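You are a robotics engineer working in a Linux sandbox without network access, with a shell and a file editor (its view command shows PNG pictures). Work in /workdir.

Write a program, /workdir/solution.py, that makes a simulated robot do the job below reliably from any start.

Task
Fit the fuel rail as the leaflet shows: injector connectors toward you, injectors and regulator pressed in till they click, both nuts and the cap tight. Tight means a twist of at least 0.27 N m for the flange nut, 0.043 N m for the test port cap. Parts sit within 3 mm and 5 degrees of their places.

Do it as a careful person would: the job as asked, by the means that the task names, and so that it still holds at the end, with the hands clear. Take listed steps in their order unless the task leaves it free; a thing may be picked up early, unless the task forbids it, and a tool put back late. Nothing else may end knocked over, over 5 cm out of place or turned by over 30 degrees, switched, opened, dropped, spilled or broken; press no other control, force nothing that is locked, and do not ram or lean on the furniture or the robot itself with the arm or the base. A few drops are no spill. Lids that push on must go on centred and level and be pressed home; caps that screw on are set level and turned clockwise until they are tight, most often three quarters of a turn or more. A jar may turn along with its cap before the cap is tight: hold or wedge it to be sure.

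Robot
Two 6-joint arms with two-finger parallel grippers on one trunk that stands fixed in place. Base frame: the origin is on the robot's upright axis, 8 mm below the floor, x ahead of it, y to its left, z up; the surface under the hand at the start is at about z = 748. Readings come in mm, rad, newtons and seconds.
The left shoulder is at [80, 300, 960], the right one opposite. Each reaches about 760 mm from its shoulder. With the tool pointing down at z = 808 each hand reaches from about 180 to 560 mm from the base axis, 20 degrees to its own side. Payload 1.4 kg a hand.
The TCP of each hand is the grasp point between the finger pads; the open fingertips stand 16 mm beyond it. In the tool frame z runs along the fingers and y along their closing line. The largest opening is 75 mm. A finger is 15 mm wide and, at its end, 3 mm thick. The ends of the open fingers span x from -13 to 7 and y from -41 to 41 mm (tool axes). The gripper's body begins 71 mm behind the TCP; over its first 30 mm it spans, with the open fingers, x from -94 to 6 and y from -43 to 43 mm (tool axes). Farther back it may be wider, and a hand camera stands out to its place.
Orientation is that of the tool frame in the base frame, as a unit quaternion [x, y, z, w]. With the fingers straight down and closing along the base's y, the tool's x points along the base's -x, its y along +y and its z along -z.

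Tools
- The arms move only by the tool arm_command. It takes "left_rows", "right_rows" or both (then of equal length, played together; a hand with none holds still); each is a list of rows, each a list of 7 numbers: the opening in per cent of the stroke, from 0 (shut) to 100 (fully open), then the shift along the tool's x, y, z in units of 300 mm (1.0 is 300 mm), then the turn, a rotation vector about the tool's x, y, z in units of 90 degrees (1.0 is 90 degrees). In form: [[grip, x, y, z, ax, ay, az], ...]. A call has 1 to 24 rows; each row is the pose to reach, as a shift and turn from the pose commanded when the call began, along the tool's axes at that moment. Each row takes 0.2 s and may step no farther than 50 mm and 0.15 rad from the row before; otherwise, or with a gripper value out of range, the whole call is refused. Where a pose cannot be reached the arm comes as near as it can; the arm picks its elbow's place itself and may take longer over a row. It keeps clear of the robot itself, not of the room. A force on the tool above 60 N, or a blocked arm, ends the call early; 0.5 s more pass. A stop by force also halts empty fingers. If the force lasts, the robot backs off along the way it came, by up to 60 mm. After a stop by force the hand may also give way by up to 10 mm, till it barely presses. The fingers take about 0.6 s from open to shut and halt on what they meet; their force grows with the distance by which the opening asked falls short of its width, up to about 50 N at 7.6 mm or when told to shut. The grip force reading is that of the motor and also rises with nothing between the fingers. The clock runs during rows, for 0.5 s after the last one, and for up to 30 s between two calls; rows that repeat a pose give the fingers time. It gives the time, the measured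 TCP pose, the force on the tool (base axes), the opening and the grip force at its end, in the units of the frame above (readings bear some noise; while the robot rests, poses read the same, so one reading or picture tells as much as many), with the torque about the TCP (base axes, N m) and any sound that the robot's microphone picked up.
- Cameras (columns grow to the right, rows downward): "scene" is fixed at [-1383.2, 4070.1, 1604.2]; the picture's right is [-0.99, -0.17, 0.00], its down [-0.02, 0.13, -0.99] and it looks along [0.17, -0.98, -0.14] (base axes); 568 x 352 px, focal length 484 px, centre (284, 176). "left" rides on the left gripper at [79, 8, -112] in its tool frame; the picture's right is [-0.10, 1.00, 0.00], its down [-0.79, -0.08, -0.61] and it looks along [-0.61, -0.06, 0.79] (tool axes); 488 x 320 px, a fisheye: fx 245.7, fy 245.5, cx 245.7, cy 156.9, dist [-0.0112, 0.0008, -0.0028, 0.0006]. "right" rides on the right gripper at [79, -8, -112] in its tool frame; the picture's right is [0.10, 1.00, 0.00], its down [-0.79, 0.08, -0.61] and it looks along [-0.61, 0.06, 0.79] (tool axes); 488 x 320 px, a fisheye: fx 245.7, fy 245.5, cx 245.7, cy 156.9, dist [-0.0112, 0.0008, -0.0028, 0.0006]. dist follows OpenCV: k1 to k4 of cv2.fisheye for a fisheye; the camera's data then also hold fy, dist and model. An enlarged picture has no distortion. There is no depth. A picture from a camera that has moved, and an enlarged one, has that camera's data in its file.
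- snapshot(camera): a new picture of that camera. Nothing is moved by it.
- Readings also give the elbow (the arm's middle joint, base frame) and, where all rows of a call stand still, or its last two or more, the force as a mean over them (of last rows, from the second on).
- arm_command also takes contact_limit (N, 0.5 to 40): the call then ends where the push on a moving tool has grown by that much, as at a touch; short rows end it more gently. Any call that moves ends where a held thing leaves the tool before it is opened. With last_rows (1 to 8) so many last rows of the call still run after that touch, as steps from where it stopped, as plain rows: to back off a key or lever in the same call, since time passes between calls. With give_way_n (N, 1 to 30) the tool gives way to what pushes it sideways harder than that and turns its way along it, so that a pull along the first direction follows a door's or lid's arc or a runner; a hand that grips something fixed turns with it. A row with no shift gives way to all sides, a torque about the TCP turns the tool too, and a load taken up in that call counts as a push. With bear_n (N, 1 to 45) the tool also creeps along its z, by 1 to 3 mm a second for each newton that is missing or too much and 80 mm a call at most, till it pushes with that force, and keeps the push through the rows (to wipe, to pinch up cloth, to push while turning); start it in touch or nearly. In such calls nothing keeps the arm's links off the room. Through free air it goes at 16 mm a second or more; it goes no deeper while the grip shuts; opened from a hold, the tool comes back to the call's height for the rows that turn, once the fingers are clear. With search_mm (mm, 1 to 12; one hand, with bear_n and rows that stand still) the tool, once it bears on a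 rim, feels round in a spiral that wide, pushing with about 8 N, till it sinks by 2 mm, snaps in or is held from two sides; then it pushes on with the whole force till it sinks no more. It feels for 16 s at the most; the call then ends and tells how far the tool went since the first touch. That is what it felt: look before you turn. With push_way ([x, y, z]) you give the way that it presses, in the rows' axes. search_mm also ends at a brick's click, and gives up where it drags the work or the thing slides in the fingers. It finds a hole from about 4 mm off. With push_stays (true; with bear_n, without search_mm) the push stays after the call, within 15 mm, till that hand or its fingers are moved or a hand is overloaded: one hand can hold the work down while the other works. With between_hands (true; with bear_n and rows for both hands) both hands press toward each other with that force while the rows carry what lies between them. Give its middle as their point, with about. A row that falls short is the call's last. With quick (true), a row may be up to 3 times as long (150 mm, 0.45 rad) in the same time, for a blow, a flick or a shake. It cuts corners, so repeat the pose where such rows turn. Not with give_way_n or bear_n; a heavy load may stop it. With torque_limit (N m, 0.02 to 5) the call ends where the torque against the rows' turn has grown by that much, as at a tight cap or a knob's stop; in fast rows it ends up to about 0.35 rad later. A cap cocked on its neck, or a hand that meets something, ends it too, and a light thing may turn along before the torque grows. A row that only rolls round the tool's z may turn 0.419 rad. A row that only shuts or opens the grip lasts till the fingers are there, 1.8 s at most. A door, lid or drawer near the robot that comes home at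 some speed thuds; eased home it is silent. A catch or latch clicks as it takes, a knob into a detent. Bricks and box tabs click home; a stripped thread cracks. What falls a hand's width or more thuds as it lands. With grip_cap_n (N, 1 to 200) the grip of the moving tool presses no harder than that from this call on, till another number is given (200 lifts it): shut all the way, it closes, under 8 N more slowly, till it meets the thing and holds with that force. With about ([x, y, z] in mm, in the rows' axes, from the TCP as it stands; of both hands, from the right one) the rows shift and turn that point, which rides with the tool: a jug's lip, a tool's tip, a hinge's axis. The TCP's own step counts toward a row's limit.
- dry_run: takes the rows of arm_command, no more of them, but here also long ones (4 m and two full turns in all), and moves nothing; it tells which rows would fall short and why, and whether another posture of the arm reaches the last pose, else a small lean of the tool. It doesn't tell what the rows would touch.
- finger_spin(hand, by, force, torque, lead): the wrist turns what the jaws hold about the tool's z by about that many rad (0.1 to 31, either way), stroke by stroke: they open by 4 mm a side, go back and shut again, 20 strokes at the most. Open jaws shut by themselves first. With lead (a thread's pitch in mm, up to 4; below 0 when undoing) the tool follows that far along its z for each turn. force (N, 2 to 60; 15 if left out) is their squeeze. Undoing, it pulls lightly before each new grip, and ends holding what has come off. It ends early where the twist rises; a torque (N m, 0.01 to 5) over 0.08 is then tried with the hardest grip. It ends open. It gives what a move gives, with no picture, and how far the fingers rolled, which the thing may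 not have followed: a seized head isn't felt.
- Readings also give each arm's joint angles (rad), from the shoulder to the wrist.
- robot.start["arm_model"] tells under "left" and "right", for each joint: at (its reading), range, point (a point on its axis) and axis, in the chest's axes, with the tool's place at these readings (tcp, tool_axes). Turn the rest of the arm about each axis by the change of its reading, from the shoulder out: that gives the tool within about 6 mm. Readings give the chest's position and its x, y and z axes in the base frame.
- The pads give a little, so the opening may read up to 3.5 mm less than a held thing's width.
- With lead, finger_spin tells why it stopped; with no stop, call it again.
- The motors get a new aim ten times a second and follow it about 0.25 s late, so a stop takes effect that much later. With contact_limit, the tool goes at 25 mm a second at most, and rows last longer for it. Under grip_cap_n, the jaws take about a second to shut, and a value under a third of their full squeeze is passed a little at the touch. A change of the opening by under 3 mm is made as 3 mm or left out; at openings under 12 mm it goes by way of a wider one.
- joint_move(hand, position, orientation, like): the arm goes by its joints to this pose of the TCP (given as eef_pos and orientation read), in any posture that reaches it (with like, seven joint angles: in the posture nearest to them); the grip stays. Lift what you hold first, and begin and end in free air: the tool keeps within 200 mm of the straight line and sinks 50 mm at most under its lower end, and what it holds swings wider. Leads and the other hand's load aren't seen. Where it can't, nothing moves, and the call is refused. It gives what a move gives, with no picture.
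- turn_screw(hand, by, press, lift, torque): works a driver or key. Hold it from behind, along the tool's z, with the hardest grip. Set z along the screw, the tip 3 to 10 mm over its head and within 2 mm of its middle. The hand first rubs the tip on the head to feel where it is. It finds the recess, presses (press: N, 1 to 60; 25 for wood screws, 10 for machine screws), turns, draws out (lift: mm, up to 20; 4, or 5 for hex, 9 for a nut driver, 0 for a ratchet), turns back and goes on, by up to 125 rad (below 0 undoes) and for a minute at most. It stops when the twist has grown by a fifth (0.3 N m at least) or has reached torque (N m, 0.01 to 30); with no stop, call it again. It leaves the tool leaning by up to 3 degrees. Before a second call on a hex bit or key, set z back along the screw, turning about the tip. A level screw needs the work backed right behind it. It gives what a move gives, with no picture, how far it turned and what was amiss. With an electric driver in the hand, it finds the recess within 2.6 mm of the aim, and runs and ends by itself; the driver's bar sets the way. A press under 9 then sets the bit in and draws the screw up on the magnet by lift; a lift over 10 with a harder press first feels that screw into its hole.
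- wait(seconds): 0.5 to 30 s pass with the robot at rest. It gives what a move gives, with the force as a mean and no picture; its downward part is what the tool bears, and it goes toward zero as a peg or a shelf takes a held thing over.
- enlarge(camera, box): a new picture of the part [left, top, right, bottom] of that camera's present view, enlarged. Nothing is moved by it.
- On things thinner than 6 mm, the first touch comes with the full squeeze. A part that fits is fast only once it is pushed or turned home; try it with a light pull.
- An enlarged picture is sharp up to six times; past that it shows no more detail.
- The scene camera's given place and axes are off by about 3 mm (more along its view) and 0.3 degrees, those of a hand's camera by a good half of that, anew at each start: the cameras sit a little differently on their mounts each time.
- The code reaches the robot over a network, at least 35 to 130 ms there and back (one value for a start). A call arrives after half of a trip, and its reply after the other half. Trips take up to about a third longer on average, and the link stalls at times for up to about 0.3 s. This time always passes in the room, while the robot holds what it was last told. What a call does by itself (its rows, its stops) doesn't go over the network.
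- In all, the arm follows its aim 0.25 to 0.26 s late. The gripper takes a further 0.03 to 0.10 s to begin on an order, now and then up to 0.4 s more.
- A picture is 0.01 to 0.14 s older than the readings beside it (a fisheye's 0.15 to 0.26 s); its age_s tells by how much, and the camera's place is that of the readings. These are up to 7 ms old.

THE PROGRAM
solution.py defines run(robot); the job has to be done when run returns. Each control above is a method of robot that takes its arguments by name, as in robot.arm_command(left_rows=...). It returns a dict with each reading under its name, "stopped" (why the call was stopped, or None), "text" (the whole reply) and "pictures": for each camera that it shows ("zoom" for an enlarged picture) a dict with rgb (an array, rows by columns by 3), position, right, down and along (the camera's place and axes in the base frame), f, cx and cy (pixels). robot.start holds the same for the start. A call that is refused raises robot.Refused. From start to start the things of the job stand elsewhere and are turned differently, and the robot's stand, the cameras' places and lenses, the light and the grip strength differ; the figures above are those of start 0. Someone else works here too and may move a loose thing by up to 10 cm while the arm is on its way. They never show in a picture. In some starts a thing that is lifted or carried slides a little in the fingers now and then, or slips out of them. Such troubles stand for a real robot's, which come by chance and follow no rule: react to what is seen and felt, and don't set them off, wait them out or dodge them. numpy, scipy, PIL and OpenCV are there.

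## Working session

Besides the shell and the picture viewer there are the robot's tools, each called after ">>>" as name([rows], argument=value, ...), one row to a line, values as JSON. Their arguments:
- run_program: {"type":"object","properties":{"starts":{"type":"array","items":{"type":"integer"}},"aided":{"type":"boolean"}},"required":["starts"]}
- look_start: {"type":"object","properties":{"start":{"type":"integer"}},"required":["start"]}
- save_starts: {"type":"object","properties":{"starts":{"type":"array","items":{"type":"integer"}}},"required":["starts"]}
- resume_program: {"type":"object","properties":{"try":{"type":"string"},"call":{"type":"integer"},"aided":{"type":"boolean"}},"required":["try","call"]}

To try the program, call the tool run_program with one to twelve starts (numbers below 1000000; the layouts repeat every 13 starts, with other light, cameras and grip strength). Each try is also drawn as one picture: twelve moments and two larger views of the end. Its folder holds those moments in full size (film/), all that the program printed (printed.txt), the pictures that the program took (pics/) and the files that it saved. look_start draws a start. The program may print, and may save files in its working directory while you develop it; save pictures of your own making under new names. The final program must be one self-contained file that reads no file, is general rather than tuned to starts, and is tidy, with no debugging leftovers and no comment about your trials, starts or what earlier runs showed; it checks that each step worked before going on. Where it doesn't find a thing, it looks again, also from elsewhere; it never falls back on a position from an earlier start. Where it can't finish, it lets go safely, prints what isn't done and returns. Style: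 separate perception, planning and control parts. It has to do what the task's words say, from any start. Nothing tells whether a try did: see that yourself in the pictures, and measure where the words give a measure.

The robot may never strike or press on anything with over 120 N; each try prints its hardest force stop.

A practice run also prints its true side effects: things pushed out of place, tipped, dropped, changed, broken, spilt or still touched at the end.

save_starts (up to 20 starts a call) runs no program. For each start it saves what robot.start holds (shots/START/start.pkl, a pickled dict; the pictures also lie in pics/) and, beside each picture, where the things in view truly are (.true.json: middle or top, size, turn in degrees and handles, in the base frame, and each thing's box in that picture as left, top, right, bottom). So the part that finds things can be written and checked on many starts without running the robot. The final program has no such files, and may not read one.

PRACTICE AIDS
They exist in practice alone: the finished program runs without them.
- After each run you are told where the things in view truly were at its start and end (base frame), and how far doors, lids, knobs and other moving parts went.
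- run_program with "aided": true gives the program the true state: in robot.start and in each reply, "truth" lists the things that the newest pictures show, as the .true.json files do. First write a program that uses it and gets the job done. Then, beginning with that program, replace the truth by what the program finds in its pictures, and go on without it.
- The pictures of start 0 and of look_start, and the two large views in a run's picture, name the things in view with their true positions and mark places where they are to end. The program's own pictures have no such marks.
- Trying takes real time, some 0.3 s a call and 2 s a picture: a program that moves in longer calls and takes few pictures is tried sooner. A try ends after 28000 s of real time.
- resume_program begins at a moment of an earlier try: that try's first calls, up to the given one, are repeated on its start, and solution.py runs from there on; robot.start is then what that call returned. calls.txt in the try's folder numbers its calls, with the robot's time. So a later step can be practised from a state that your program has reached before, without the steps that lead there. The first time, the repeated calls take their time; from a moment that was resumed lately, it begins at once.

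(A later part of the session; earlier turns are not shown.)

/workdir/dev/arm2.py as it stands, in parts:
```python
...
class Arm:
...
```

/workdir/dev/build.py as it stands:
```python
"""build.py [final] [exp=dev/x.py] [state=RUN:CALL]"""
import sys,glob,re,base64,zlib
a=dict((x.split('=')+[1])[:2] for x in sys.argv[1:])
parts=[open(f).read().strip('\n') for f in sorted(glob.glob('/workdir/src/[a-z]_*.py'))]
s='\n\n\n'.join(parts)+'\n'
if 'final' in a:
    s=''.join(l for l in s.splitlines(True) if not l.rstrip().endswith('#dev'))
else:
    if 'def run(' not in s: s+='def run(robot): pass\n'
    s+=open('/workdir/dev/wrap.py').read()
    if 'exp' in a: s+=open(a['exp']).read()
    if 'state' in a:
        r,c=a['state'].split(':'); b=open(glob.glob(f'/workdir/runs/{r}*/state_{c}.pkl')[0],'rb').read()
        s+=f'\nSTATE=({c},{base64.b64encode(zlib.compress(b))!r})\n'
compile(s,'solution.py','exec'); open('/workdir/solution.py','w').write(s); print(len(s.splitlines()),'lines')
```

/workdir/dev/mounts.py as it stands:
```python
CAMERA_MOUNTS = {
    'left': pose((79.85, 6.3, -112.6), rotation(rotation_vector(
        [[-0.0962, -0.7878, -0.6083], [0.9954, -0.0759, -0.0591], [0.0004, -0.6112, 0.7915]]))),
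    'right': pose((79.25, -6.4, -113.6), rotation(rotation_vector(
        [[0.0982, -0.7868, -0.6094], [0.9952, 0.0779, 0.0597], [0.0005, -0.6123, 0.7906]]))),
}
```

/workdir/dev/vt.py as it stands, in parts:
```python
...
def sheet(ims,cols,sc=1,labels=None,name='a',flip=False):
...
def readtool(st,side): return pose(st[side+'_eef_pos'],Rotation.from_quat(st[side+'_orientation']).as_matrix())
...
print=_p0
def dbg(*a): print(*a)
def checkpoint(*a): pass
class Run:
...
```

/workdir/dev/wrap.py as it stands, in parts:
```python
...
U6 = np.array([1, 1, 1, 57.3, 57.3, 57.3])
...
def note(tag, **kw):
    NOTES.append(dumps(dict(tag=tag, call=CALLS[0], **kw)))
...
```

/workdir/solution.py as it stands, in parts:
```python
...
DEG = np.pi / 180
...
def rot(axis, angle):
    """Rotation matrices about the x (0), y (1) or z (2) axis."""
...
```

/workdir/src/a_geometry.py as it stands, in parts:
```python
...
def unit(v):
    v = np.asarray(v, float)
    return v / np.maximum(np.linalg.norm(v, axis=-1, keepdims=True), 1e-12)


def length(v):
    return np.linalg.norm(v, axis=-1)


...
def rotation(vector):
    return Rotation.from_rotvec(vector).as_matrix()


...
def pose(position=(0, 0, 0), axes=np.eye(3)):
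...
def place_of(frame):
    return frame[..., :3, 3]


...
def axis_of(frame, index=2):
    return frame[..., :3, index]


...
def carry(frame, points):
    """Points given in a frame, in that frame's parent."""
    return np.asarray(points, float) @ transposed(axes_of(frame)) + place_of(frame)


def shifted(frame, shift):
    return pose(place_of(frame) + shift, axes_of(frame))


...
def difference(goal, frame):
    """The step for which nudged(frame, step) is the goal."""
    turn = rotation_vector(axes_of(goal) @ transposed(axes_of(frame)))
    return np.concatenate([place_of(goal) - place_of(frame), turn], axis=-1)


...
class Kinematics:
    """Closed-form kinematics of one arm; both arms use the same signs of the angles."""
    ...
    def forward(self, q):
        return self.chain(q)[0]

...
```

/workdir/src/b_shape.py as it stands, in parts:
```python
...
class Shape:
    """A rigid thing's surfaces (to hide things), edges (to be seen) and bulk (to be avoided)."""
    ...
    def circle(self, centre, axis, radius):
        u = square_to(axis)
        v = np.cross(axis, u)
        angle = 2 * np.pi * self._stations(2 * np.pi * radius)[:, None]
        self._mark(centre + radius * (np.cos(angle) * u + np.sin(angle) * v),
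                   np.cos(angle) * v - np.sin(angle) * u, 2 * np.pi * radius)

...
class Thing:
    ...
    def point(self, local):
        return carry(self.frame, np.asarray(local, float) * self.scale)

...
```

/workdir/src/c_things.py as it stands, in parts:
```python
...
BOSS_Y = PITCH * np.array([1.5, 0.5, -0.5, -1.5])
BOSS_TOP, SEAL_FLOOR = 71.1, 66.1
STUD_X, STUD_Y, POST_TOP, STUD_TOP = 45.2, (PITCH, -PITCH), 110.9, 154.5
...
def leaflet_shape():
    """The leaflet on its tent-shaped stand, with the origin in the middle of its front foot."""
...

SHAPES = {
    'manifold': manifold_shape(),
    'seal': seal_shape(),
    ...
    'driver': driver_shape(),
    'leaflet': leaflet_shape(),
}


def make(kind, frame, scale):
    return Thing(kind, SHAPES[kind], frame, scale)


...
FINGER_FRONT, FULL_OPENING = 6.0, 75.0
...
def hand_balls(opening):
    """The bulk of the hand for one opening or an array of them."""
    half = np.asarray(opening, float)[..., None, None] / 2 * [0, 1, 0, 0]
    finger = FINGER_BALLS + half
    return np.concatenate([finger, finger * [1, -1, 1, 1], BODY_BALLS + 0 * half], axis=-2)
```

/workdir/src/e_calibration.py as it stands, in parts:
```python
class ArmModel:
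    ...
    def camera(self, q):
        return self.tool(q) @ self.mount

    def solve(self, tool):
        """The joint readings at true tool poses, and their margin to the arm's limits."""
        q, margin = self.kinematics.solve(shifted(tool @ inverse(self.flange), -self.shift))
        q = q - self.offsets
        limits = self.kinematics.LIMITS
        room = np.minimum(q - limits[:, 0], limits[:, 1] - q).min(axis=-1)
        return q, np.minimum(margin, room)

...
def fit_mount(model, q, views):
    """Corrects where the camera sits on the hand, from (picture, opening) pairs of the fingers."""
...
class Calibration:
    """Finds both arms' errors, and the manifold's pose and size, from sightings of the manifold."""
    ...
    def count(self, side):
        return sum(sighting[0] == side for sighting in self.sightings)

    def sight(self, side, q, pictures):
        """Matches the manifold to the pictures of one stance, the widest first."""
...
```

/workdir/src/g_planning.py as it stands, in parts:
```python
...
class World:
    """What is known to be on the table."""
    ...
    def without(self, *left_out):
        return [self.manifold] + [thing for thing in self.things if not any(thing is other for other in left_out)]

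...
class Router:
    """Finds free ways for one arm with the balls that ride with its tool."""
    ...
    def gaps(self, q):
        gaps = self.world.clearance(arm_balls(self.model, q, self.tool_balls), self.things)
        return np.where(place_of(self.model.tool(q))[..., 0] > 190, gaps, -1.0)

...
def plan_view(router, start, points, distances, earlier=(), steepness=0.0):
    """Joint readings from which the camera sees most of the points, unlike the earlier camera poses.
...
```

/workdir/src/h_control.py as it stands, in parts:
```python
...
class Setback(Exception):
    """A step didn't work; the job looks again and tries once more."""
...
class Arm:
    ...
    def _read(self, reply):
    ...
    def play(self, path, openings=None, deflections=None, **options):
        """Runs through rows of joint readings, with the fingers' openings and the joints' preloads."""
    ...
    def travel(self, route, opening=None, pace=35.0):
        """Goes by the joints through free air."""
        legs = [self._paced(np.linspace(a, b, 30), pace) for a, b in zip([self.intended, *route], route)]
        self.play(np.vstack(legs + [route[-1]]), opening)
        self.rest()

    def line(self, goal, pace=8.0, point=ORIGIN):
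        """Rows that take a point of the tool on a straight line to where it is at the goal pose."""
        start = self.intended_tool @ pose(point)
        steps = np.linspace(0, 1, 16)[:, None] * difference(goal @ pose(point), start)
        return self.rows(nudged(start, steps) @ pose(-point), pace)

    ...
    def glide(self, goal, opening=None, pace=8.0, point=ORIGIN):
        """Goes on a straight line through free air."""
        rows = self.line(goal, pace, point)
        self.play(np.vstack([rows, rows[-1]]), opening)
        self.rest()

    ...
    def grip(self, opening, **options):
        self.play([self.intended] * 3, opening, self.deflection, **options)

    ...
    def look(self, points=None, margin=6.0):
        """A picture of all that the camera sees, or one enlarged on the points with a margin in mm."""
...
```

```bash
cd /workdir && cat > src/i_survey.py <<'E'
# =============================================================================
# The job
# =============================================================================

LANDMARKS = np.array([(0, y, BOSS_TOP + 1) for y in BOSS_Y] + [(STUD_X, y, STUD_TOP + 1) for y in STUD_Y]
                     + [(x, y, 58.5) for x in (-32, 100) for y in (-170, 0, 170)]
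                     + [(-64, y, 7) for y in (-200, 0, 200)])


class Station:
    """The two arms and what they know of the table: moves them about and makes them look."""

    def __init__(self, robot):
        self.arms = {side: Arm(robot, side) for side in ('left', 'right')}
        self.world = World()
        self.calibration = Calibration({side: arm.model for side, arm in self.arms.items()})
        self.album = []

    @staticmethod
    def parking(arm):
        return np.array([0.45 * arm.kinematics.sign, -0.45, 0.1, 1.45, 0, 0])

    def router(self, arm):
        return Router(self.world, arm.model, self.world.without(), hand_balls(arm.asked))

    def go(self, arm, q):
        route = self.router(arm).route(arm.intended, q)
        if route is None:
            raise Setback(f'the {arm.side} arm finds no way')
        arm.travel(route)

    def gauge_camera(self, arm):
        views = []
        for opening in (14, 40, FULL_OPENING):
            arm.grip(opening)
            tips = carry(arm.tool, [(x, y * (opening / 2 + 14), z) for x, z in ((6, -35), (-25, 0), (6, 16))
                                    for y in (-1, 1)])
            views.append((arm.look(tips), arm.width))
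        match = fit_mount(arm.model, arm.q, views)
        note('mount', views=views, match=match, mount=arm.model.mount, side=arm.side, q=arm.q)  #dev
        return match > 0.5

    def sight_manifold(self, arm):
        pictures = [arm.look()]
        self.album.append((arm, arm.q, pictures[0]))
        if self.calibration.count(arm.side):
            pictures.append(arm.look(self.world.manifold.point(LANDMARKS), 15))
        found = self.calibration.sight(arm.side, arm.q, pictures)
        self.world.manifold = self.calibration.manifold
        dbg('sight', arm.side, found, arm.model.errors[:6] / DEG, arm.model.errors[6:12])  #dev
        note('sight', side=arm.side, q=arm.q, way=arm.way, lag=arm.command - arm.q, pictures=pictures, found=found, sighting=self.calibration.sightings[-1])  #dev
        return found

    def calibrate(self, arm):
        sign = arm.kinematics.sign
        for q in ([-0.6, 0.1, -0.25, 1.5, 0, -0.45], [-0.8, 0.1, -0.4, 1.6, 0, -0.3], [-0.3, 0.0, -0.3, 1.4, 0, -0.2]):
            arm.travel([np.array(q) * [sign, 1, 1, 1, sign, sign]])
            if self.gauge_camera(arm) and self.sight_manifold(arm):
                break
        else:
            raise Setback('the manifold is not to be seen')
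        self.world.things = [make('unknown', self.world.manifold.frame, 1.0)]
        cameras = [arm.model.camera(arm.q)]
        for _ in range(12):
            if self.calibration.count(arm.side) >= 8:
                break
            q, _ = plan_view(self.router(arm), arm.q, self.world.manifold.point(LANDMARKS), (270, 340, 420), cameras)
            self.go(arm, q)
            cameras.append(arm.model.camera(arm.q))
            self.sight_manifold(arm)
        self.go(arm, self.parking(arm))
E
python3 - <<'E'
s=open('/workdir/src/c_things.py').read()
s=s.replace('''SHAPES = {
''','''def unknown_shape():
    """The space round the manifold in which things may stand that haven't been seen yet."""
    shape = Shape()
    shape.box((-200, -900, 0), (500, 900, 160))
    shape.box((200, -330, 0), (500, 330, 320))
    return shape


SHAPES = {
''').replace("""    'leaflet': leaflet_shape(),
""","""    'leaflet': leaflet_shape(),
    'unknown': unknown_shape(),
""")
open('/workdir/src/c_things.py','w').write(s)
E
python3 - <<'E'
exec(open('/workdir/dev/vt.py').read())
k=Kinematics('left')
for q in ([0.45,-0.45,0.1,1.45,0,0],[-0.6, 0.1, -0.25, 1.5, 0, -0.45], [-0.8, 0.1, -0.4, 1.6, 0, -0.3], [-0.3, 0.0, -0.3, 1.4, 0, -0.2]):
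    T=k.forward(np.array(q)); C=T@CAMERA_MOUNTS['left']; a=axis_of(C); print(place_of(T),axis_of(T),place_of(C),place_of(C)+a*(748-C[2,3])/a[2],axis_of(C,0))
for n in range(13):
    s=pickle.load(open(f'/workdir/shots/{n}/start.pkl','rb')); print(n,s['left_eef_pos'],s['right_eef_pos'],axis_of(readtool(s,'left')))
E
```

```text
[ 226.16  380.26 1103.98] [ 0.41  0.2  -0.89] [ 113.35  332.77 1168.11] [932.3  664.15 748.  ] [-0.36  0.93  0.04]
[ 291.52  118.42 1075.48] [ 0.18 -0.12 -0.98] [ 194.65  149.48 1169.  ] [666.14  -6.35 748.  ] [ 0.25  0.97 -0.08]
[ 250.25   85.45 1109.62] [ 0.19 -0.19 -0.96] [ 164.19  148.82 1197.21] [ 639.74 -208.86  748.  ] [ 0.57  0.82 -0.05]
[ 350.6   200.96 1120.01] [ 0.43 -0.13 -0.89] [ 231.25  227.73 1184.29] [1124.09   18.44  748.  ] [ 0.21  0.98 -0.05]
0 [400.2, 302.2, 885.0] [399.9, -301.3, 884.6] [ 0.01  0.01 -1.  ]
1 [308.5, 298.7, 1022.0] [274.8, -284.2, 1024.0] [ 0.01 -0.01 -1.  ]
2 [240.3, 484.9, 1010.8] [263.3, -70.3, 1012.9] [-0.    0.01 -1.  ]
3 [260.6, 462.8, 1014.4] [259.9, -87.3, 1014.8] [-0.01  0.01 -1.  ]
4 [246.6, 115.6, 1033.2] [399.5, -302.2, 884.7] [ 0.   -0.01 -1.  ]
5 [251.2, 472.9, 1008.7] [267.2, -447.3, 1009.3] [-0.    0.01 -1.  ]
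6 [268.3, 455.8, 1027.0] [253.0, -106.2, 1027.6] [-0.    0.01 -1.  ]
7 [242.8, 483.3, 1021.6] [274.8, -437.3, 1021.6] [-0.    0.01 -1.  ]
8 [308.3, 301.1, 1019.3] [314.8, -238.7, 1020.3] [ 0.01  0.01 -1.  ]
9 [297.0, 153.0, 1014.5] [281.9, -425.9, 1013.5] [ 0.   -0.01 -1.  ]
10 [291.2, 166.4, 1019.7] [268.6, -52.3, 1020.0] [ 0.01 -0.   -1.  ]
11 [239.8, 485.5, 1022.0] [278.9, -435.8, 1021.9] [-0.    0.01 -1.  ]
12 [239.5, 484.7, 1021.8] [255.2, -100.0, 1021.6] [-0.    0.01 -1.  ]
```

```bash
cd /workdir && python3 - <<'E'
exec(open('/workdir/dev/vt.py').read())
k=Kinematics('left'); D=np.diag([-1.,1,-1])
for p,t,h in (((265,440,1020),0,0),((360,100,1020),10,-15),((330,20,1020),12,-25),((380,200,1020),10,-5)):
    T=pose(p,rot(2,h*DEG)@rot(1,-t*DEG)@D); C=T@CAMERA_MOUNTS['left']; a=axis_of(C); print(k.solve(T),place_of(C),place_of(C)+a*(748-C[2,3])/a[2])
E
```

```text
(array([0.51, 0.06, 0.03, 1.48, 0.  , 0.51]), np.float64(0.05898973026709298)) [ 185.15  446.3  1132.6 ] [480.75 417.58 748.  ]
(array([-0.58,  0.38, -0.37,  1.4 ,  0.05, -0.31]), np.float64(0.13644753477659366)) [ 266.79  131.5  1117.02] [648.03  -4.17 748.  ]
(array([-0.8 ,  0.47, -0.51,  1.41,  0.07, -0.35]), np.float64(0.12396412576645188)) [ 240.66   68.61 1113.54] [ 615.07 -142.79  748.  ]
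(array([-0.29,  0.27, -0.22,  1.36,  0.04, -0.2 ]), np.float64(0.17813329250378973)) [ 282.73  214.83 1117.02] [681.74 147.43 748.  ]
```

```bash
cd /workdir && python3 - <<'E'
s=open('src/i_survey.py').read()
s=s.replace("np.array([0.45 * arm.kinematics.sign, -0.45, 0.1, 1.45, 0, 0])","np.array([0.45 * arm.kinematics.sign, 0.0, 0.0, 1.35, 0, 0])")
s=s.replace("([-0.6, 0.1, -0.25, 1.5, 0, -0.45], [-0.8, 0.1, -0.4, 1.6, 0, -0.3], [-0.3, 0.0, -0.3, 1.4, 0, -0.2])","([-0.6, 0.35, -0.37, 1.4, 0, -0.3], [-0.8, 0.45, -0.5, 1.4, 0, -0.35], [-0.3, 0.25, -0.2, 1.35, 0, -0.2])")
open('src/i_survey.py','w').write(s)
E
cat > dev/x1.py <<'E'

def experiment(robot, job):
    S = Station(robot)
    for arm in S.arms.values(): arm.travel([S.parking(arm)])
    for arm in S.arms.values():
        S.calibrate(arm); checkpoint(S, 'calibrated ' + arm.side)
    M = S.world.manifold; dbg('manifold', M.place, M.scale)
    rng = np.random.default_rng(0)
    for arm in S.arms.values():
        sg = arm.kinematics.sign
        for p, t, h in (((330, 330, 1000), 0, 10), ((480, 330, 1000), 15, 0), ((560, 170, 1010), 25, -20), ((330, 40, 1000), 0, -30)):
            T = pose(np.array(p) * [1, sg, 1], rot(2, sg * h * DEG) @ rot(1, -t * DEG) @ np.diag([-1., 1, -1]))
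            q, m = arm.model.solve(T)
            if m < .03 or S.router(arm).gaps(q) < 10: dbg('skip', p, m); continue
            S.go(arm, q); e = [difference(T, arm.tool) * U6]
            for k in range(3): arm.glide(T); e.append(difference(T, arm.tool) * U6)
            dbg('conv', *[np.array([length(x[:3]), length(x[3:])]) for x in e])
            S.album.append((arm, arm.q, arm.look()))
            e = []
            for d in (2, 2, 8):
                T = shifted(T, d * unit(rng.normal(size=3))); arm.glide(T); e.append(difference(T, arm.tool) * U6)
            dbg('steps', *[np.array([length(x[:3]), length(x[3:])]) for x in e], arm.bias / DEG)
        S.go(arm, S.parking(arm))
    checkpoint(S, 'end')
E
python3 dev/build.py exp=dev/x1.py
```

```text
1590 lines
```

>>> run_program(starts=[2], aided=true)

```text
start 2: the program ran to its end; ended at 167 s after 101 calls; force stops 0; side effects: none; picture: runs/014_start2/film.png
truly, at the start (base frame, mm): injector seal middle [534.0, 359.0, 763.0], turned -77.0 degrees; injector seal middle [589.0, 372.0, 763.0], turned -77.0 degrees; injector seal middle [643.0, 384.0, 763.0], turned -77.0 degrees; injector seal middle [698.0, 396.0, 763.0], turned -77.0 degrees; fuel rail middle [373.0, 100.0, 755.0], turned -91.0 degrees; rail spacer middle [360.0, -251.0, 764.0], turned -93.0 degrees; rail spacer middle [416.0, -254.0, 764.0], turned -93.0 degrees; green injector middle [461.0, 378.0, 743.0], turned 166.0 degrees; green injector middle [578.0, 91.0, 775.0], turned 177.0 degrees; flange nut middle [357.0, -311.0, 756.0], turned -93.0 degrees; flange nut middle [413.0, -314.0, 756.0], turned -93.0 degrees; pressure regulator middle [495.0, -159.0, 758.0], turned 164.0 degrees; test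 port cap middle [473.0, -317.0, 760.0], turned -93.0 degrees; rail parts block middle [442.0, -286.0, 747.0], turned -93.0 degrees; nut driver middle [417.0, -436.0, 802.0], turned -93.0 degrees
truly, at the end (base frame, mm): injector seal middle [534.0, 359.0, 763.0], turned -77.0 degrees; injector seal middle [589.0, 372.0, 763.0], turned -77.0 degrees; injector seal middle [643.0, 384.0, 763.0], turned -77.0 degrees; injector seal middle [698.0, 396.0, 763.0], turned -77.0 degrees; fuel rail middle [373.0, 100.0, 755.0], turned -91.0 degrees; rail spacer middle [360.0, -251.0, 764.0], turned -93.0 degrees; rail spacer middle [416.0, -254.0, 764.0], turned -93.0 degrees; green injector middle [461.0, 378.0, 743.0], turned 166.0 degrees; green injector middle [578.0, 91.0, 775.0], turned 177.0 degrees; green injector middle [576.0, 193.0, 746.0], turned 133.0 degrees; green injector middle [638.0, -39.0, 746.0], turned 3.0 degrees; flange nut middle [357.0, -311.0, 756.0], turned -93.0 degrees; flange nut middle [413.0, -314.0, 756.0], turned -93.0 degrees; pressure regulator middle [495.0, -159.0, 758.0], turned 164.0 degrees; test port cap middle [473.0, -317.0, 760.0], turned -93.0 degrees; nut driver middle [417.0, -436.0, 802.0], turned -93.0 degrees
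```

```bash
cd /workdir; cat runs/014*/dbg.txt runs/014*/printed.txt
```

```text
[10] sight left True [-0.   -0.76 -0.7  -0.71  0.34  0.07] [ 0.    0.    0.73 -0.02 -0.   -0.08]
[13] sight left True [-0.   -0.15 -0.57 -1.04  0.26  1.12] [-0.    0.    1.01 -0.35 -1.14 -0.34]
[17] sight left True [-0.    1.04 -1.15 -1.01  0.16  2.51] [ 0.   -0.    0.78 -1.04  0.88 -0.63]
[21] sight left True [ 0.    0.62 -0.62 -1.11  0.07  2.52] [ 0.    0.    0.52 -1.21  0.93 -0.93]
[24] sight left True [ 0.    0.62 -0.32 -1.4   0.04  2.5 ] [ 0.   -0.    0.56 -0.69  0.8  -1.27]
[27] sight left True [ 0.    0.1  -0.54 -0.76 -0.02  2.79] [ 0.   -0.    0.33 -0.31  1.26 -2.01]
[30] sight left True [ 0.    0.24  0.01 -1.44  0.03  2.69] [ 0.   -0.    0.39 -0.69  0.87 -1.38]
[33] sight left True [ 0.    0.14 -0.02 -1.31 -0.02  2.76] [ 0.    0.    0.35 -0.63  0.91 -2.01]
[34] CHECKPOINT 34 calibrated left cpu 8
[42] sight right True [ 2.23  1.06  0.78  0.93 -1.58 -3.08] [-1.81 -6.05 -2.04  0.46 -0.55  0.16]
[45] sight right True [ 0.92  1.14  1.05  0.68 -0.97 -4.82] [-0.71 -6.02  0.16 -2.09 -0.32  0.06]
[48] sight right True [-0.08  0.26  0.81  2.16 -0.51 -5.67] [ 0.87 -7.32  1.21 -2.1   1.86  1.65]
[52] sight right True [-0.25  0.68  0.43  2.25 -0.45 -5.81] [ 1.03 -6.95  1.37 -1.71  1.84  1.69]
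[56] sight right True [-0.31  0.56 -0.02  2.79 -0.42 -5.88] [ 1.12 -6.8   0.69 -2.    1.59  0.86]
[59] sight right True [-0.27  0.29  0.05  2.97 -0.39 -5.91] [ 1.07 -6.9   0.21 -2.1   1.59  0.43]
[63] sight right True [-0.31  0.19 -0.1   3.22 -0.38 -5.94] [ 1.14 -6.94 -0.01 -2.31  1.56  0.07]
[66] sight right True [-0.36  0.19 -0.16  3.23 -0.35 -6.06] [ 1.16 -6.95  0.13 -2.35  1.4   0.3 ]
[67] CHECKPOINT 67 calibrated right cpu 15
[67] manifold [508.22   9.46 737.25] 0.8779424077006043
[71] conv [1.19 0.51] [1.69 0.25] [1.04 0.09] [1.16 0.46]
[75] steps [1.19 0.2 ] [0.65 0.14] [1.43 0.52] [-0.07  0.03 -0.11  0.19  0.2  -0.15]
[79] conv [0.54 0.14] [0.29 0.14] [0.6  0.33] [3.44 0.61]
[83] steps [4.43 0.78] [0.39 0.1 ] [1.21 0.43] [ 0.02 -0.3   0.37 -0.41 -0.18  0.01]
[83] skip (560, 170, 1010) -0.38048945476078155
[83] skip (330, 40, 1000) -0.09199309036453651
[88] conv [2.43 0.64] [4.32 1.07] [4.02 0.71] [3.23 0.71]
[92] steps [3.43 0.9 ] [3.55 0.72] [2.02 0.17] [-0.22  0.21 -0.53  0.5   0.06 -0.28]
[96] conv [1.68 0.28] [1.66 0.31] [1.92 0.2 ] [1.64 0.27]
[100] steps [2.18 0.68] [2.29 0.69] [1.49 0.13] [ 0.04  0.31 -0.3   0.1  -0.07  0.05]
[100] skip (560, 170, 1010) -0.038186395558941266
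[100] skip (330, 40, 1000) -0.022902851707109928
[101] CHECKPOINT 101 end cpu 15
[101] wall 114 cpu 15 calls wall 100
```

```bash
cd /workdir && cat > dev/an1.py <<'E'
exec(open('/workdir/dev/vt.py').read())
def trace(R,side):
    class Rb: start=R.log[0]['reply']
    Rb.start['pictures'][side]['rgb']=np.zeros((320,488,3),np.uint8)
    A=Arm(Rb,side); k=A.kinematics; C=k.forward(A.q); out=[]
    for e in R.log[1:]:
        rows=e.get('kw',{}).get(side+'_rows')
        if rows:
            rows=np.array(rows); P=C@pose(rows[:,1:4]*300,rotation(rows[:,4:]*np.pi/2)); C=P[-1]; cm=k.solve(P)[0]
        else: cm=k.solve(C)[0][None]
        if side+'_eef_pos' in e['reply']:
            A._read(e['reply']); out.append(dict(call=e['call'],name=e['name'],moved=bool(rows is not None),cmd=cm,q=A.q,t=e['reply']['t'],force=A.force,torque=A.torque,width=A.width))
    return out
if __name__=='__main__':
  R=Run('014')
  for side,lo,hi in(('left',68,84),('right',85,101)):
    T=trace(R,side)
    for a,b in zip(T,T[1:]):
        if lo<=b['call']<=hi: print(b['call'],b['name'][:4],len(b['cmd']),'dcmd',(b['cmd'][-1]-a['cmd'][-1])/DEG,'dq',(b['q']-a['q'])/DEG,'lag',(b['cmd'][-1]-b['q'])/DEG)
E
python3 dev/an1.py
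```

```text
68 arm_ 8 dcmd [-19.28  12.09  -1.47   4.23  -0.21  -7.71] dq [-18.89  11.74  -1.56   4.1   -0.5   -6.57] lag [-0.12  0.38 -0.09  0.32 -0.34 -0.57]
69 arm_ 4 dcmd [-0.4  -0.6   0.68  0.    1.52 -0.2 ] dq [-0.38 -0.23  0.58 -0.03  0.5  -0.14] lag [-0.15  0.01  0.01  0.35  0.68 -0.63]
70 arm_ 3 dcmd [-0.02  0.59 -0.86  0.03 -0.75 -0.06] dq [-0.15  0.18 -0.39 -0.   -0.11 -0.24] lag [-0.02  0.42 -0.46  0.39  0.04 -0.45]
71 arm_ 3 dcmd [ 0.23 -0.55  0.08  0.04  0.78  1.24] dq [ 0.1  -0.05 -0.08  0.03  0.52  0.11] lag [ 0.11 -0.08 -0.3   0.4   0.3   0.68]
73 arm_ 4 dcmd [-0.12  0.57 -0.55  0.47 -1.51 -0.09] dq [-0.09  0.17 -0.32  0.26 -0.52  0.13] lag [ 0.08  0.31 -0.53  0.6  -0.69  0.46]
74 arm_ 4 dcmd [-0.27 -0.28 -0.47  0.47  1.12 -1.4 ] dq [-0.2  -0.08 -0.47  0.45  0.16 -0.3 ] lag [ 0.01  0.11 -0.54  0.62  0.27 -0.65]
75 arm_ 5 dcmd [ 0.69  1.68 -0.96 -1.51 -1.15  1.57] dq [ 0.71  1.52 -1.14 -0.52 -0.56  0.54] lag [-0.02  0.27 -0.35 -0.36 -0.33  0.38]
76 arm_ 9 dcmd [ -3.07  20.26 -29.42  -5.61  -0.43   7.  ] dq [ -2.94  20.1  -29.07  -5.83  -0.43   6.89] lag [-0.14  0.43 -0.7  -0.15 -0.32  0.49]
77 arm_ 3 dcmd [-0.03  0.16 -0.35  1.32  0.03  0.11] dq [-0.06  0.17 -0.42  0.25  0.13  0.02] lag [-0.11  0.42 -0.63  0.92 -0.43  0.57]
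78 arm_ 3 dcmd [ 0.1  -0.07  0.55 -0.59 -0.16  0.08] dq [ 0.09  0.03  0.13 -0.01 -0.3   0.4 ] lag [-0.11  0.32 -0.21  0.34 -0.29  0.25]
79 arm_ 3 dcmd [-0.12 -0.3  -0.51 -0.48  1.23 -1.38] dq [-0.1   0.2  -0.9   0.02  0.37 -0.48] lag [-0.13 -0.18  0.18 -0.16  0.58 -0.65]
81 arm_ 4 dcmd [-0.06 -0.93  2.17 -0.44 -1.23  1.1 ] dq [-0.24 -1.01  2.57 -0.23 -0.18  0.03] lag [ 0.05 -0.1  -0.22 -0.38 -0.48  0.42]
82 arm_ 4 dcmd [ 0.26 -0.37  0.29 -0.69  0.2   0.05] dq [ 0.18 -0.31  0.21 -0.7   0.01  0.14] lag [ 0.13 -0.16 -0.14 -0.37 -0.28  0.32]
83 arm_ 5 dcmd [-0.68 -2.04  3.75 -1.7   1.02 -1.72] dq [-0.52 -1.66  3.   -1.11  0.38 -0.88] lag [-0.03 -0.54  0.61 -0.96  0.35 -0.52]
84 arm_ 10 dcmd [ 22.65 -30.23  27.7    4.26   0.41   1.26] dq [ 22.67 -30.61  28.3    2.83   0.42   0.61] lag [-0.05 -0.15  0.01  0.47  0.34  0.13]
85 arm_ 7 dcmd [17.52  7.53  1.96  0.63  0.59  8.5 ] dq [17.65  7.72  1.62  0.77  0.59  7.96] lag [0.08 0.03 0.09 0.25 0.24 0.22]
86 arm_ 4 dcmd [-0.32 -0.69 -0.63 -1.31 -1.14 -1.58] dq [-0.14 -0.23 -0.81 -0.42 -0.55 -0.77] lag [-0.1  -0.43  0.28 -0.63 -0.35 -0.58]
87 arm_ 5 dcmd [-0.08  0.14  1.14  1.32  1.53  1.32] dq [-0.11 -0.21  1.43  0.31  0.79  0.2 ] lag [-0.07 -0.07 -0.02  0.37  0.39  0.53]
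88 arm_ 4 dcmd [ 0.08  0.58 -1.25 -1.2  -1.38  0.06] dq [ 0.15  0.35 -0.99 -0.64 -0.59  0.27] lag [-0.14  0.16 -0.27 -0.19 -0.4   0.32]
90 arm_ 4 dcmd [ 0.3  -0.2   0.65  1.6   1.33  0.14] dq [ 0.09 -0.03  0.57  0.9   0.69  0.03] lag [ 0.07 -0.01 -0.19  0.51  0.25  0.43]
91 arm_ 4 dcmd [ 0.05  0.6  -1.47 -1.34 -1.47  0.01] dq [ 0.05  0.52 -1.59 -0.4  -0.67  0.1 ] lag [ 0.06  0.07 -0.07 -0.42 -0.55  0.34]
92 arm_ 5 dcmd [ 0.28  1.15  0.79 -0.79  1.32  0.19] dq [ 0.5   0.78  1.   -1.17  0.17  0.28] lag [-0.17  0.45 -0.29 -0.05  0.59  0.25]
93 arm_ 9 dcmd [  2.53  19.34 -28.31  -6.37   1.53  -8.2 ] dq [  2.26  19.61 -28.33  -6.1    1.81  -7.58] lag [ 0.11  0.18 -0.27 -0.32  0.3  -0.37]
94 arm_ 3 dcmd [ 0.28 -0.75  0.97 -0.27 -1.35  1.49] dq [ 0.22 -0.41  1.01 -0.52 -0.42  0.63] lag [ 0.16 -0.15 -0.31 -0.06 -0.63  0.49]
95 arm_ 3 dcmd [ 0.05  0.63 -1.    1.36  1.19 -1.26] dq [ 0.08  0.29 -1.18  0.82  0.2  -0.35] lag [ 0.13  0.18 -0.13  0.48  0.37 -0.42]
96 arm_ 3 dcmd [-0.09 -0.62  1.14 -1.66 -1.13  1.21] dq [-0.06 -0.19  1.1  -0.93 -0.19  0.36] lag [ 0.1  -0.25 -0.08 -0.25 -0.57  0.43]
98 arm_ 4 dcmd [-0.16 -0.39  0.12  1.36  1.22 -1.41] dq [-0.02 -0.22 -0.04  0.89  0.05 -0.43] lag [-0.04 -0.43  0.08  0.21  0.6  -0.54]
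99 arm_ 4 dcmd [-0.18 -0.71  1.03 -2.07  0.13  0.09] dq [-0.18 -0.98  1.13 -1.47  0.25 -0.03] lag [-0.04 -0.16 -0.02 -0.39  0.48 -0.42]
100 arm_ 5 dcmd [ 0.54  2.71 -4.5   3.55 -1.29  1.43] dq [ 0.4   2.   -3.98  2.51 -0.21  0.42] lag [ 0.09  0.55 -0.54  0.65 -0.6   0.58]
101 arm_ 10 dcmd [-20.8  -29.38  29.36   5.63  -1.9   -1.98] dq [-20.64 -28.73  28.9    5.82  -2.02  -1.2 ] lag [-0.07 -0.1  -0.08  0.47 -0.48 -0.19]
```

```bash
cd /workdir && cat > dev/x2.py <<'E'

def experiment(robot, job):
    A = Arm(robot, 'left'); A.DEAD_BAND = np.zeros(6); A.rest = lambda: None
    q0 = np.array([-.45, .6, -.1, .5, .1, .2])
    A.travel([q0]); q = q0.copy()
    for k in range(4): A.play([q] * 2)
    for j in range(6):
        for s in [1] * 10 + [0] * 2 + [-1] * 16 + [1] * 6:
            q = q.copy(); q[j] += s * (.12 if j < 3 else .2) * DEG; A.play([q] * 2)
E
python3 dev/build.py exp=dev/x2.py
```

```text
1575 lines
```

>>> run_program(starts=[2])

```text
start 2: the program ran to its end; ended at 207 s after 209 calls; force stops 0; side effects: none; picture: runs/015_start2/film.png
truly, at the start (base frame, mm): injector seal middle [534.0, 359.0, 763.0], turned -77.0 degrees; injector seal middle [589.0, 372.0, 763.0], turned -77.0 degrees; injector seal middle [643.0, 384.0, 763.0], turned -77.0 degrees; injector seal middle [698.0, 396.0, 763.0], turned -77.0 degrees; fuel rail middle [373.0, 100.0, 755.0], turned -91.0 degrees; rail spacer middle [360.0, -251.0, 764.0], turned -93.0 degrees; rail spacer middle [416.0, -254.0, 764.0], turned -93.0 degrees; green injector middle [461.0, 378.0, 743.0], turned 166.0 degrees; green injector middle [578.0, 91.0, 775.0], turned 177.0 degrees; flange nut middle [357.0, -311.0, 756.0], turned -93.0 degrees; flange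 nut middle [413.0, -314.0, 756.0], turned -93.0 degrees; pressure regulator middle [495.0, -159.0, 758.0], turned 164.0 degrees; test port cap middle [473.0, -317.0, 760.0], turned -93.0 degrees; rail parts block middle [442.0, -286.0, 747.0], turned -93.0 degrees; nut driver middle [417.0, -436.0, 802.0], turned -93.0 degrees
truly, at the end (base frame, mm): injector seal middle [534.0, 359.0, 763.0], turned -77.0 degrees; injector seal middle [589.0, 372.0, 763.0], turned -77.0 degrees; injector seal middle [643.0, 384.0, 763.0], turned -77.0 degrees; injector seal middle [698.0, 396.0, 763.0], turned -77.0 degrees; fuel rail middle [373.0, 100.0, 755.0], turned -91.0 degrees; rail spacer middle [360.0, -251.0, 764.0], turned -93.0 degrees; rail spacer middle [416.0, -254.0, 764.0], turned -93.0 degrees; green injector middle [461.0, 378.0, 743.0], turned 166.0 degrees; green injector middle [578.0, 91.0, 775.0], turned 177.0 degrees; flange nut middle [357.0, -311.0, 756.0], turned -93.0 degrees; flange nut middle [413.0, -314.0, 756.0], turned -93.0 degrees; pressure regulator middle [495.0, -159.0, 758.0], turned 164.0 degrees; test port cap middle [473.0, -317.0, 760.0], turned -93.0 degrees; injector block middle [623.0, 346.0, 746.0], turned -77.0 degrees; leaflet middle [818.0, -115.0, 876.0], turned -99.0 degrees; rail parts block middle [442.0, -286.0, 747.0], turned -93.0 degrees
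```

```bash
cd /workdir && python3 -c "import matplotlib" ; cat > dev/plot.py <<'E'
def plots(series,cols=3,w=520,h=300,name='a'):
    ims=[]; C=[(200,0,0),(0,140,0),(0,0,220),(200,120,0),(150,0,150),(0,150,150),(0,0,0)]
    for title,lines in series:
        im=np.full((h,w,3),255,np.uint8); xs=np.concatenate([l[0] for l in lines]); ys=np.concatenate([l[1] for l in lines])
        x0,x1,y0,y1=xs.min(),xs.max()+1e-9,ys.min(),ys.max()+1e-9
        f=lambda x,y:(int(45+(x-x0)/(x1-x0)*(w-55)),int(h-20-(y-y0)/(y1-y0)*(h-40)))
        for y in np.linspace(y0,y1,5): cv2.line(im,f(x0,y),f(x1,y),(225,)*3); cv2.putText(im,'%.2f'%y,(0,f(0,y)[1]),0,.35,(0,0,0))
        for x in np.linspace(x0,x1,5): cv2.putText(im,'%.1f'%x,(f(x,0)[0]-15,h-5),0,.35,(0,0,0))
        for c,l in zip(C*5,lines):
            p=[f(*a) for a in zip(l[0],l[1])]
            if len(l)<3: cv2.polylines(im,[np.array(p)],False,c,1,cv2.LINE_AA)
            for a in p: cv2.circle(im,a,2,c,-1)
        cv2.putText(im,title,(50,12),0,.45,(0,0,0)); ims.append(im)
    sheet(ims,cols,name=name)
E
python3 - <<'E'
__name__='x'
exec(open('/workdir/dev/an1.py').read()); exec(open('/workdir/dev/plot.py').read())
T=trace(Run('015'),'left'); C=np.array([t['cmd'][-1] for t in T]); Q=np.array([t['q'] for t in T]); n=np.arange(len(T))
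plots([(f'joint {j}',[(n,(C-C[0])[:,j]/DEG),(n,(Q-C[0])[:,j]/DEG)]) for j in range(6)],2,800,300)
E
```

```text
Traceback (most recent call last):
  File "<string>", line 1, in <module>
    import matplotlib
ModuleNotFoundError: No module named 'matplotlib'
```

View /workdir/pics/a.png

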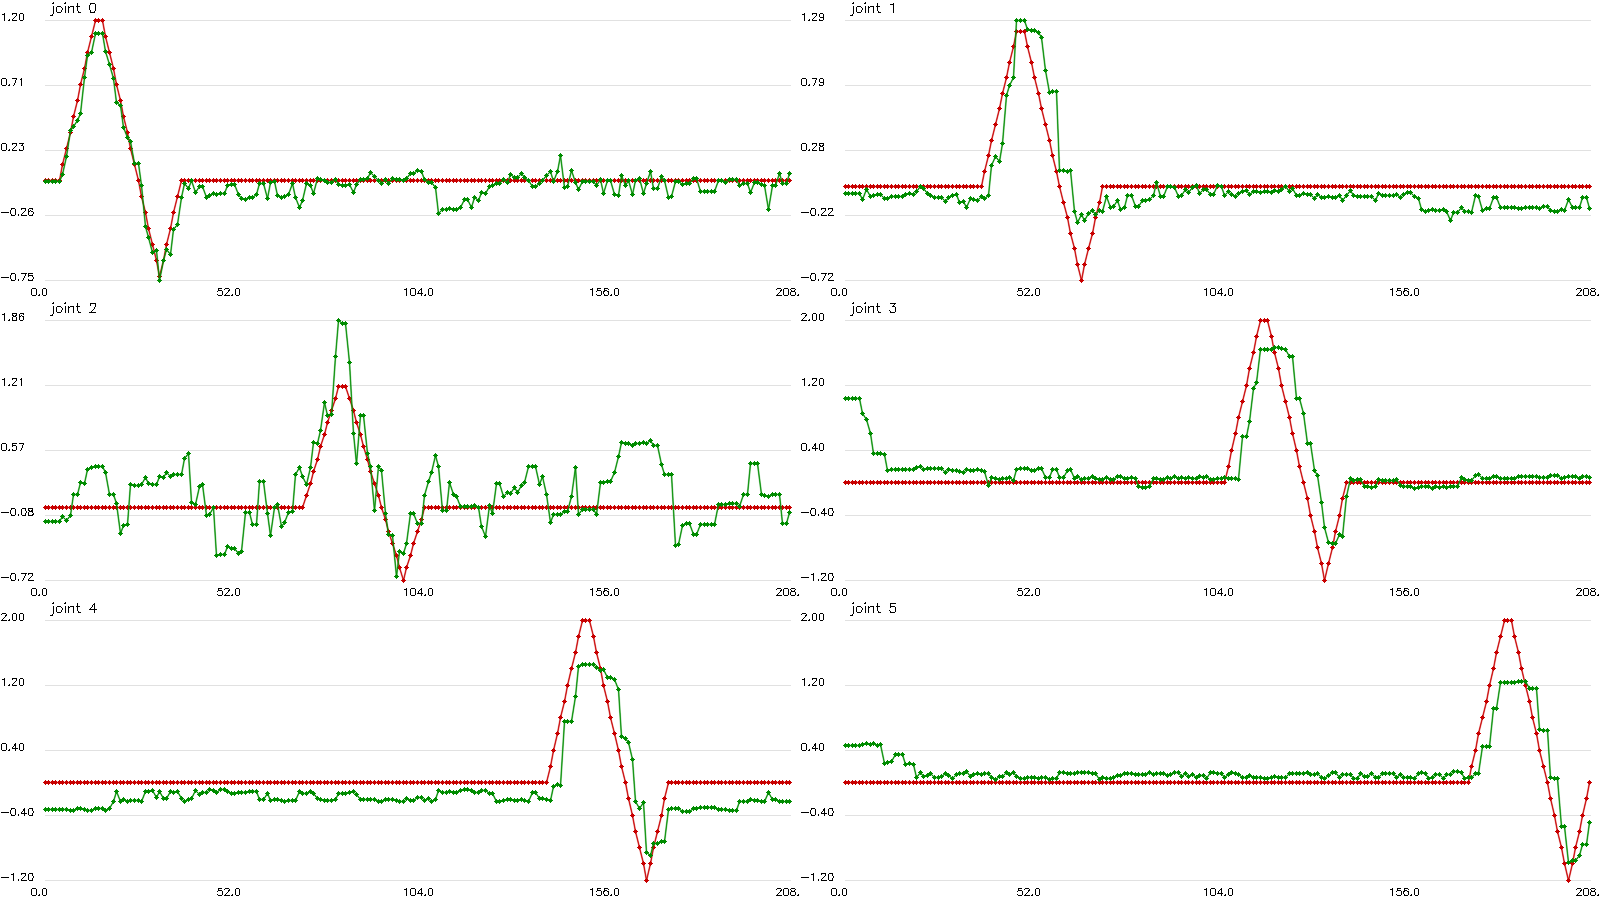

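```bash
cd /workdir && python3 - <<'E'
__name__='x'
exec(open('/workdir/dev/an1.py').read()); exec(open('/workdir/dev/plot.py').read())
R=Run('015');T=trace(R,'left'); C=np.array([t['cmd'][-1] for t in T]); Q=np.array([t['q'] for t in T]); n=np.arange(len(T)); k=Kinematics('left')
D=difference(k.forward(Q),k.forward(C))*U6
plots([(f'err {"x y z rx ry rz".split()[j]}',[(n,D[:,j])]) for j in range(6)]+[('F',[(n,np.array([t['force'][j] for t in T])) for j in range(3)]),('dt',[(n[1:],np.diff([t['t'] for t in T]))])],2,800,230)
E
sed -n 1,200p dev/exp1.py; head -60 runs/011*/dbg.txt
```

```text
def run(robot):
    rng=np.random.default_rng(0)
    A=Arm(robot,'left')
    T0=pose([520,80,900],rot(2,-.4)@rot(1,-.6)@DOWN); A.move(T0,g=0)
    for mode in ('full','pos','posslow'):
      for k in range(5):
        T=nudged(T0,rng.normal(0,1,6)*[8,8,8,.05,.05,.05]); A.move(T,hold=1); out=[]
        for it in range(6):
            d=difference(T,A.meas()); out.append('%.1f %.1f %.1f|%.1f'%(*d[:3],length(d[3:])*57.3))
            if mode!='full': d[3:]=0
            if mode=='posslow': A.move(nudged(A.cmd,d*.7),hold=3,tag=mode)
            else: A.move(nudged(A.cmd,d),hold=0,tag=mode)
        print(mode,'  '.join(out))
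    print('creep down'); A.move(shifted(T0,[0,0,15])); ref=A.meas()
    for k in range(14):
        A.move(shifted(A.cmd,[0,0,-1.5]),hold=0,tag='creep'); print(difference(A.meas(),ref)*U,A.force())
    print('creep side'); ref=A.meas()
    for k in range(16):
        A.move(shifted(A.cmd,[0,.5 if k<8 else -.5,0]),hold=0,tag='creep'); print(difference(A.meas(),ref)*U,A.force())
    print('rest'); ref=A.meas()
    for k in range(3):
        A.move(A.cmd,hold=5,tag='rest'); print(difference(A.meas(),ref)*U,A.force())
    for tilt,p in ((0,[400,420,800]),(.65,[570,440,800])):
        T=pose(p,rot(2,.2)@rot(1,-tilt)@DOWN); A.move(shifted(T,[0,0,60])); A.move(T)
        print('free',A.force()); A.move(shifted(T,[0,0,-60]),hold=0,step=10,contact_limit=4); print('touch',place_of(A.meas()),A.force(),A.extra()); ref=A.meas()
        for d in (0,2,4,8,12,16,22,30):
            A.move(shifted(ref,[0,0,-d]),hold=2,tag='press'); print(d,difference(A.meas(),ref)*U,A.force(),(A.k.solve(A.cmd)[0]-A.q())*57.3,A.extra())
            if A.last['stopped'] or abs(A.force()[2])>42: break
        A.move(shifted(ref,[0,0,15])); A.move(shifted(ref,[0,0,2]))
        for n in (8,20,38):
            A.send([A.cmd]*8,bear_n=n,push_way=[float(x) for x in axes_of(A.cmd).T@-Z],tag='bear'); print('bear',n,difference(A.meas(),ref)*U,A.force(),A.extra())
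            A.send([A.cmd]*2); print('  after',difference(A.meas(),ref)*U,A.force())
        A.send([shifted(A.cmd,[0,0,30])]*3); print('  up30',difference(A.meas(),ref)*U,A.force())
        A.cmd=A.meas(); A.move(shifted(ref,[0,0,100]))
    pickle.dump(LOG,open('log.pkl','wb'))
full 2.8 0.0 3.3|1.3  0.8 0.4 0.9|0.3  0.3 -0.2 -0.5|0.4  -2.9 0.8 -3.5|1.1  -2.8 0.2 -2.8|0.9  -0.2 0.2 -1.5|0.3
full 2.3 -2.1 0.7|1.0  -0.5 0.1 -0.2|0.2  -1.0 1.2 -0.4|0.4  -2.5 1.1 -1.2|0.7  -0.3 -0.4 0.8|0.1  0.6 0.2 1.2|0.2
full 3.6 -0.8 2.7|1.1  0.6 0.7 0.4|0.2  -1.0 -0.2 -0.5|0.1  -1.2 0.3 -0.8|0.2  0.5 0.0 1.5|0.2  -0.3 0.1 0.9|0.4
full -1.4 4.6 -1.4|1.3  -0.0 -0.1 -0.0|0.1  1.2 -1.4 0.6|0.3  -0.8 0.5 -0.8|0.3  2.9 -2.7 4.1|1.1  1.2 -0.6 1.2|0.5
full 1.9 -2.6 1.1|1.2  -0.2 1.0 0.4|0.2  -0.2 0.7 0.9|0.4  -0.6 0.5 0.6|0.6  -1.7 1.6 -1.2|0.7  -1.1 0.8 -1.6|0.3
pos -0.3 2.5 2.3|0.9  -0.7 0.1 0.2|0.5  -0.4 -0.4 0.0|0.4  0.2 -0.1 0.0|0.6  0.2 0.0 -0.1|0.6  0.2 0.0 -0.1|0.6
pos 3.3 0.6 3.2|1.4  -1.2 0.3 -1.3|0.6  -1.0 0.5 -1.3|0.7  2.0 -0.7 2.0|1.0  -1.4 0.7 -1.4|0.7  0.6 -0.2 0.6|0.9
pos -2.2 -0.7 -2.2|1.3  1.3 -0.0 0.5|0.6  0.4 -0.4 0.9|0.7  -0.3 0.5 0.1|0.8  -0.3 0.5 0.1|0.8  -0.3 0.1 0.0|0.8
pos 2.6 -1.0 4.9|1.4  -2.8 0.8 -1.5|0.7  -0.2 -0.2 0.2|0.6  -0.1 -0.3 0.2|0.6  0.9 0.3 -0.2|0.6  0.4 0.2 -0.4|0.6
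pos 3.7 0.4 3.5|1.4  -2.4 1.6 -2.7|0.5  1.5 -0.5 2.2|0.9  -0.1 -0.2 0.1|0.6  -0.5 -0.0 -0.3|0.5  -0.0 1.0 -0.4|0.5
posslow -2.6 0.5 -1.4|1.3  -0.7 -0.2 -0.2|0.8  0.5 0.3 0.7|0.6  0.3 -0.2 0.6|0.6  0.3 -0.2 0.6|0.6  0.3 0.1 0.5|0.7
posslow 2.3 -2.9 4.4|1.1  -2.0 0.4 -1.4|0.8  -1.8 0.3 -0.9|0.7  -0.2 -0.2 0.7|0.6  -0.2 -0.2 0.7|0.6  -0.1 0.2 0.4|0.5
posslow 0.9 1.8 4.0|0.7  0.2 0.5 1.9|0.4  -0.4 0.9 -0.2|0.4  -0.5 0.8 -0.2|0.4  -0.9 -0.4 -1.0|0.4  -0.5 -0.4 -0.5|0.3
posslow 2.0 -1.0 4.2|1.1  -0.9 0.2 0.7|0.6  -1.2 0.3 0.2|0.6  -0.9 0.2 -0.6|0.5  0.7 0.3 -0.4|0.6  0.6 0.2 -0.3|0.6
posslow -0.3 2.4 0.1|1.1  -0.6 0.9 0.2|1.0  -0.6 0.7 0.0|1.0  0.8 -0.1 1.7|0.6  0.7 -0.1 1.5|0.6  0.6 -0.4 0.9|0.6
creep down
[-0.5   0.3  -2.7   0.09  0.46 -0.01] [-6.5  3.  -1. ]
[-0.4   0.6  -3.4   0.2   0.44  0.03] [-3.3  1.3  1.4]
[-1.2   1.   -4.8   0.25  0.69  0.04] [-0.2  0.1  1.9]
[-3.    1.   -6.9   0.43  0.88 -0.05] [-0.8 -0.6  1.8]
[-3.1   1.1  -7.    0.43  0.88 -0.05] [-0.9 -0.9  2.8]
[-3.2   1.5  -9.4   0.46  1.02 -0.03] [-0.7 -0.5  2.9]
[ -3.1    1.3  -10.7    0.46   1.02  -0.03] [-0.2 -0.2  2.2]
[ -3.2    1.9  -12.1    0.46   1.02  -0.03] [-0.4 -0.9  2.6]
[ -3.1    1.4  -13.5    0.46   1.02  -0.03] [-0.9 -0.4  2.1]
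[ -2.5    1.3  -14.7    0.46   1.02  -0.03] [-0.2 -0.7  2.4]
[ -3.     1.6  -17.     0.46   1.02  -0.03] [-0.1 -0.3  1.8]
[ -3.     2.   -18.2    0.46   1.02  -0.03] [0.9 0.6 1.6]
[ -2.6    1.9  -20.3    0.5    1.23  -0.05] [-3.1  1.2  0.6]
[ -2.9    1.4  -21.4    0.46   1.02  -0.03] [ 0.3 -0.1  1.9]
creep side
[ 0.1  0.3 -0.3  0.   0.   0. ] [-0.7 -0.6  2.4]
[ 0.2  0.5 -0.2  0.   0.   0. ] [ 1.2 -1.3  1.8]
[ 0.4  0.8 -0.1  0.   0.   0. ] [ 1.7 -1.2  2. ]
[ 0.    2.3  -1.1   0.04  0.21 -0.01] [ 2.  -1.4  0.2]
[ 0.7   3.   -1.4   0.04  0.21 -0.01] [-1.1  0.2  0.1]
[ 0.3   3.5  -1.9   0.04  0.21 -0.01] [ 2.8 -1.3  0.8]
[ 0.4   4.5  -2.1   0.17  0.3   0.01] [ 1.3 -2.1 -0.1]
[ 0.4   4.5  -2.1   0.17  0.3   0.01] [ 1.2 -1.6  0.8]
[ 0.2   4.2  -2.    0.1   0.32 -0.13] [ 2.8 -1.1  0.3]
[ 0.1   4.   -2.1   0.1   0.32 -0.13] [ 2.9 -1.8  1.2]
[-0.2   3.2  -2.    0.18  0.19 -0.09] [-2.3  0.4  0.4]
[-0.3   3.1  -2.    0.18  0.19 -0.09] [ 1.8 -0.9  0.5]
[-0.5   2.1  -2.3   0.22  0.18 -0.19] [-1.3  1.5 -0.8]
[-0.8   1.7  -2.3   0.16  0.3  -0.34] [-2.2  1.3 -0.1]
[ 0.    1.4  -1.4   0.11  0.06 -0.35] [-4.6  3.1 -1.4]
[ 0.    1.4  -1.4   0.11  0.06 -0.35] [-4.4  3.5 -1.7]
rest
[0. 0. 0. 0. 0. 0.] [-4.92  2.82 -0.5 ]
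[0. 0. 0. 0. 0. 0.] [-4.72  3.07 -0.58]
[0. 0. 0. 0. 0. 0.] [-4.62  2.97 -0.68]
free [-0.01 -0.32  1.38]
STOPPED stopped in row 6 (left hand): the force on the tool changed by as much as was asked; the commanded pose now lies on the row's line, as far along as the tool got t: 143.0
touch [400.1 420.8 764.7] [-3.  -0.9  2. ] stopped in row 6 (left hand): the force on the tool changed by as much as was asked; the commanded pose now lies on the row's line, as far along as the tool got
0 [-0.1   0.1  -0.1   0.01 -0.11  0.11] [1.74 0.85 2.1 ] [ 0.02  0.07 -0.11  0.1  -0.    0.05] 
2 [-0.2   0.1  -0.3  -0.11 -0.01  0.11] [4.6  1.35 4.55] [-0.1   0.33 -0.04 -0.23 -0.    0.05] 
4 [-0.4  -0.1  -0.7  -0.11 -0.01  0.11] [4.16 1.33 7.33] [-0.1   0.48  0.04 -0.45 -0.    0.05] 
8 [-0.5  -1.   -1.6  -0.13  0.1   0.  ] [ 2.94  0.7  13.59] [ 0.13  0.94  0.06 -0.99 -0.    0.05] 
12 [-1.   -0.8  -2.4  -0.13  0.1   0.  ] [-0.4  -0.03 21.09] [ 0.02  1.24  0.29 -1.76 -0.    0.05] 
16 [-2.1  -1.   -3.7  -0.18  0.67  0.  ] [ 1.1  -0.29 26.9 ] [ 0.02  1.61  0.4  -2.58 -0.    0.05] 
```

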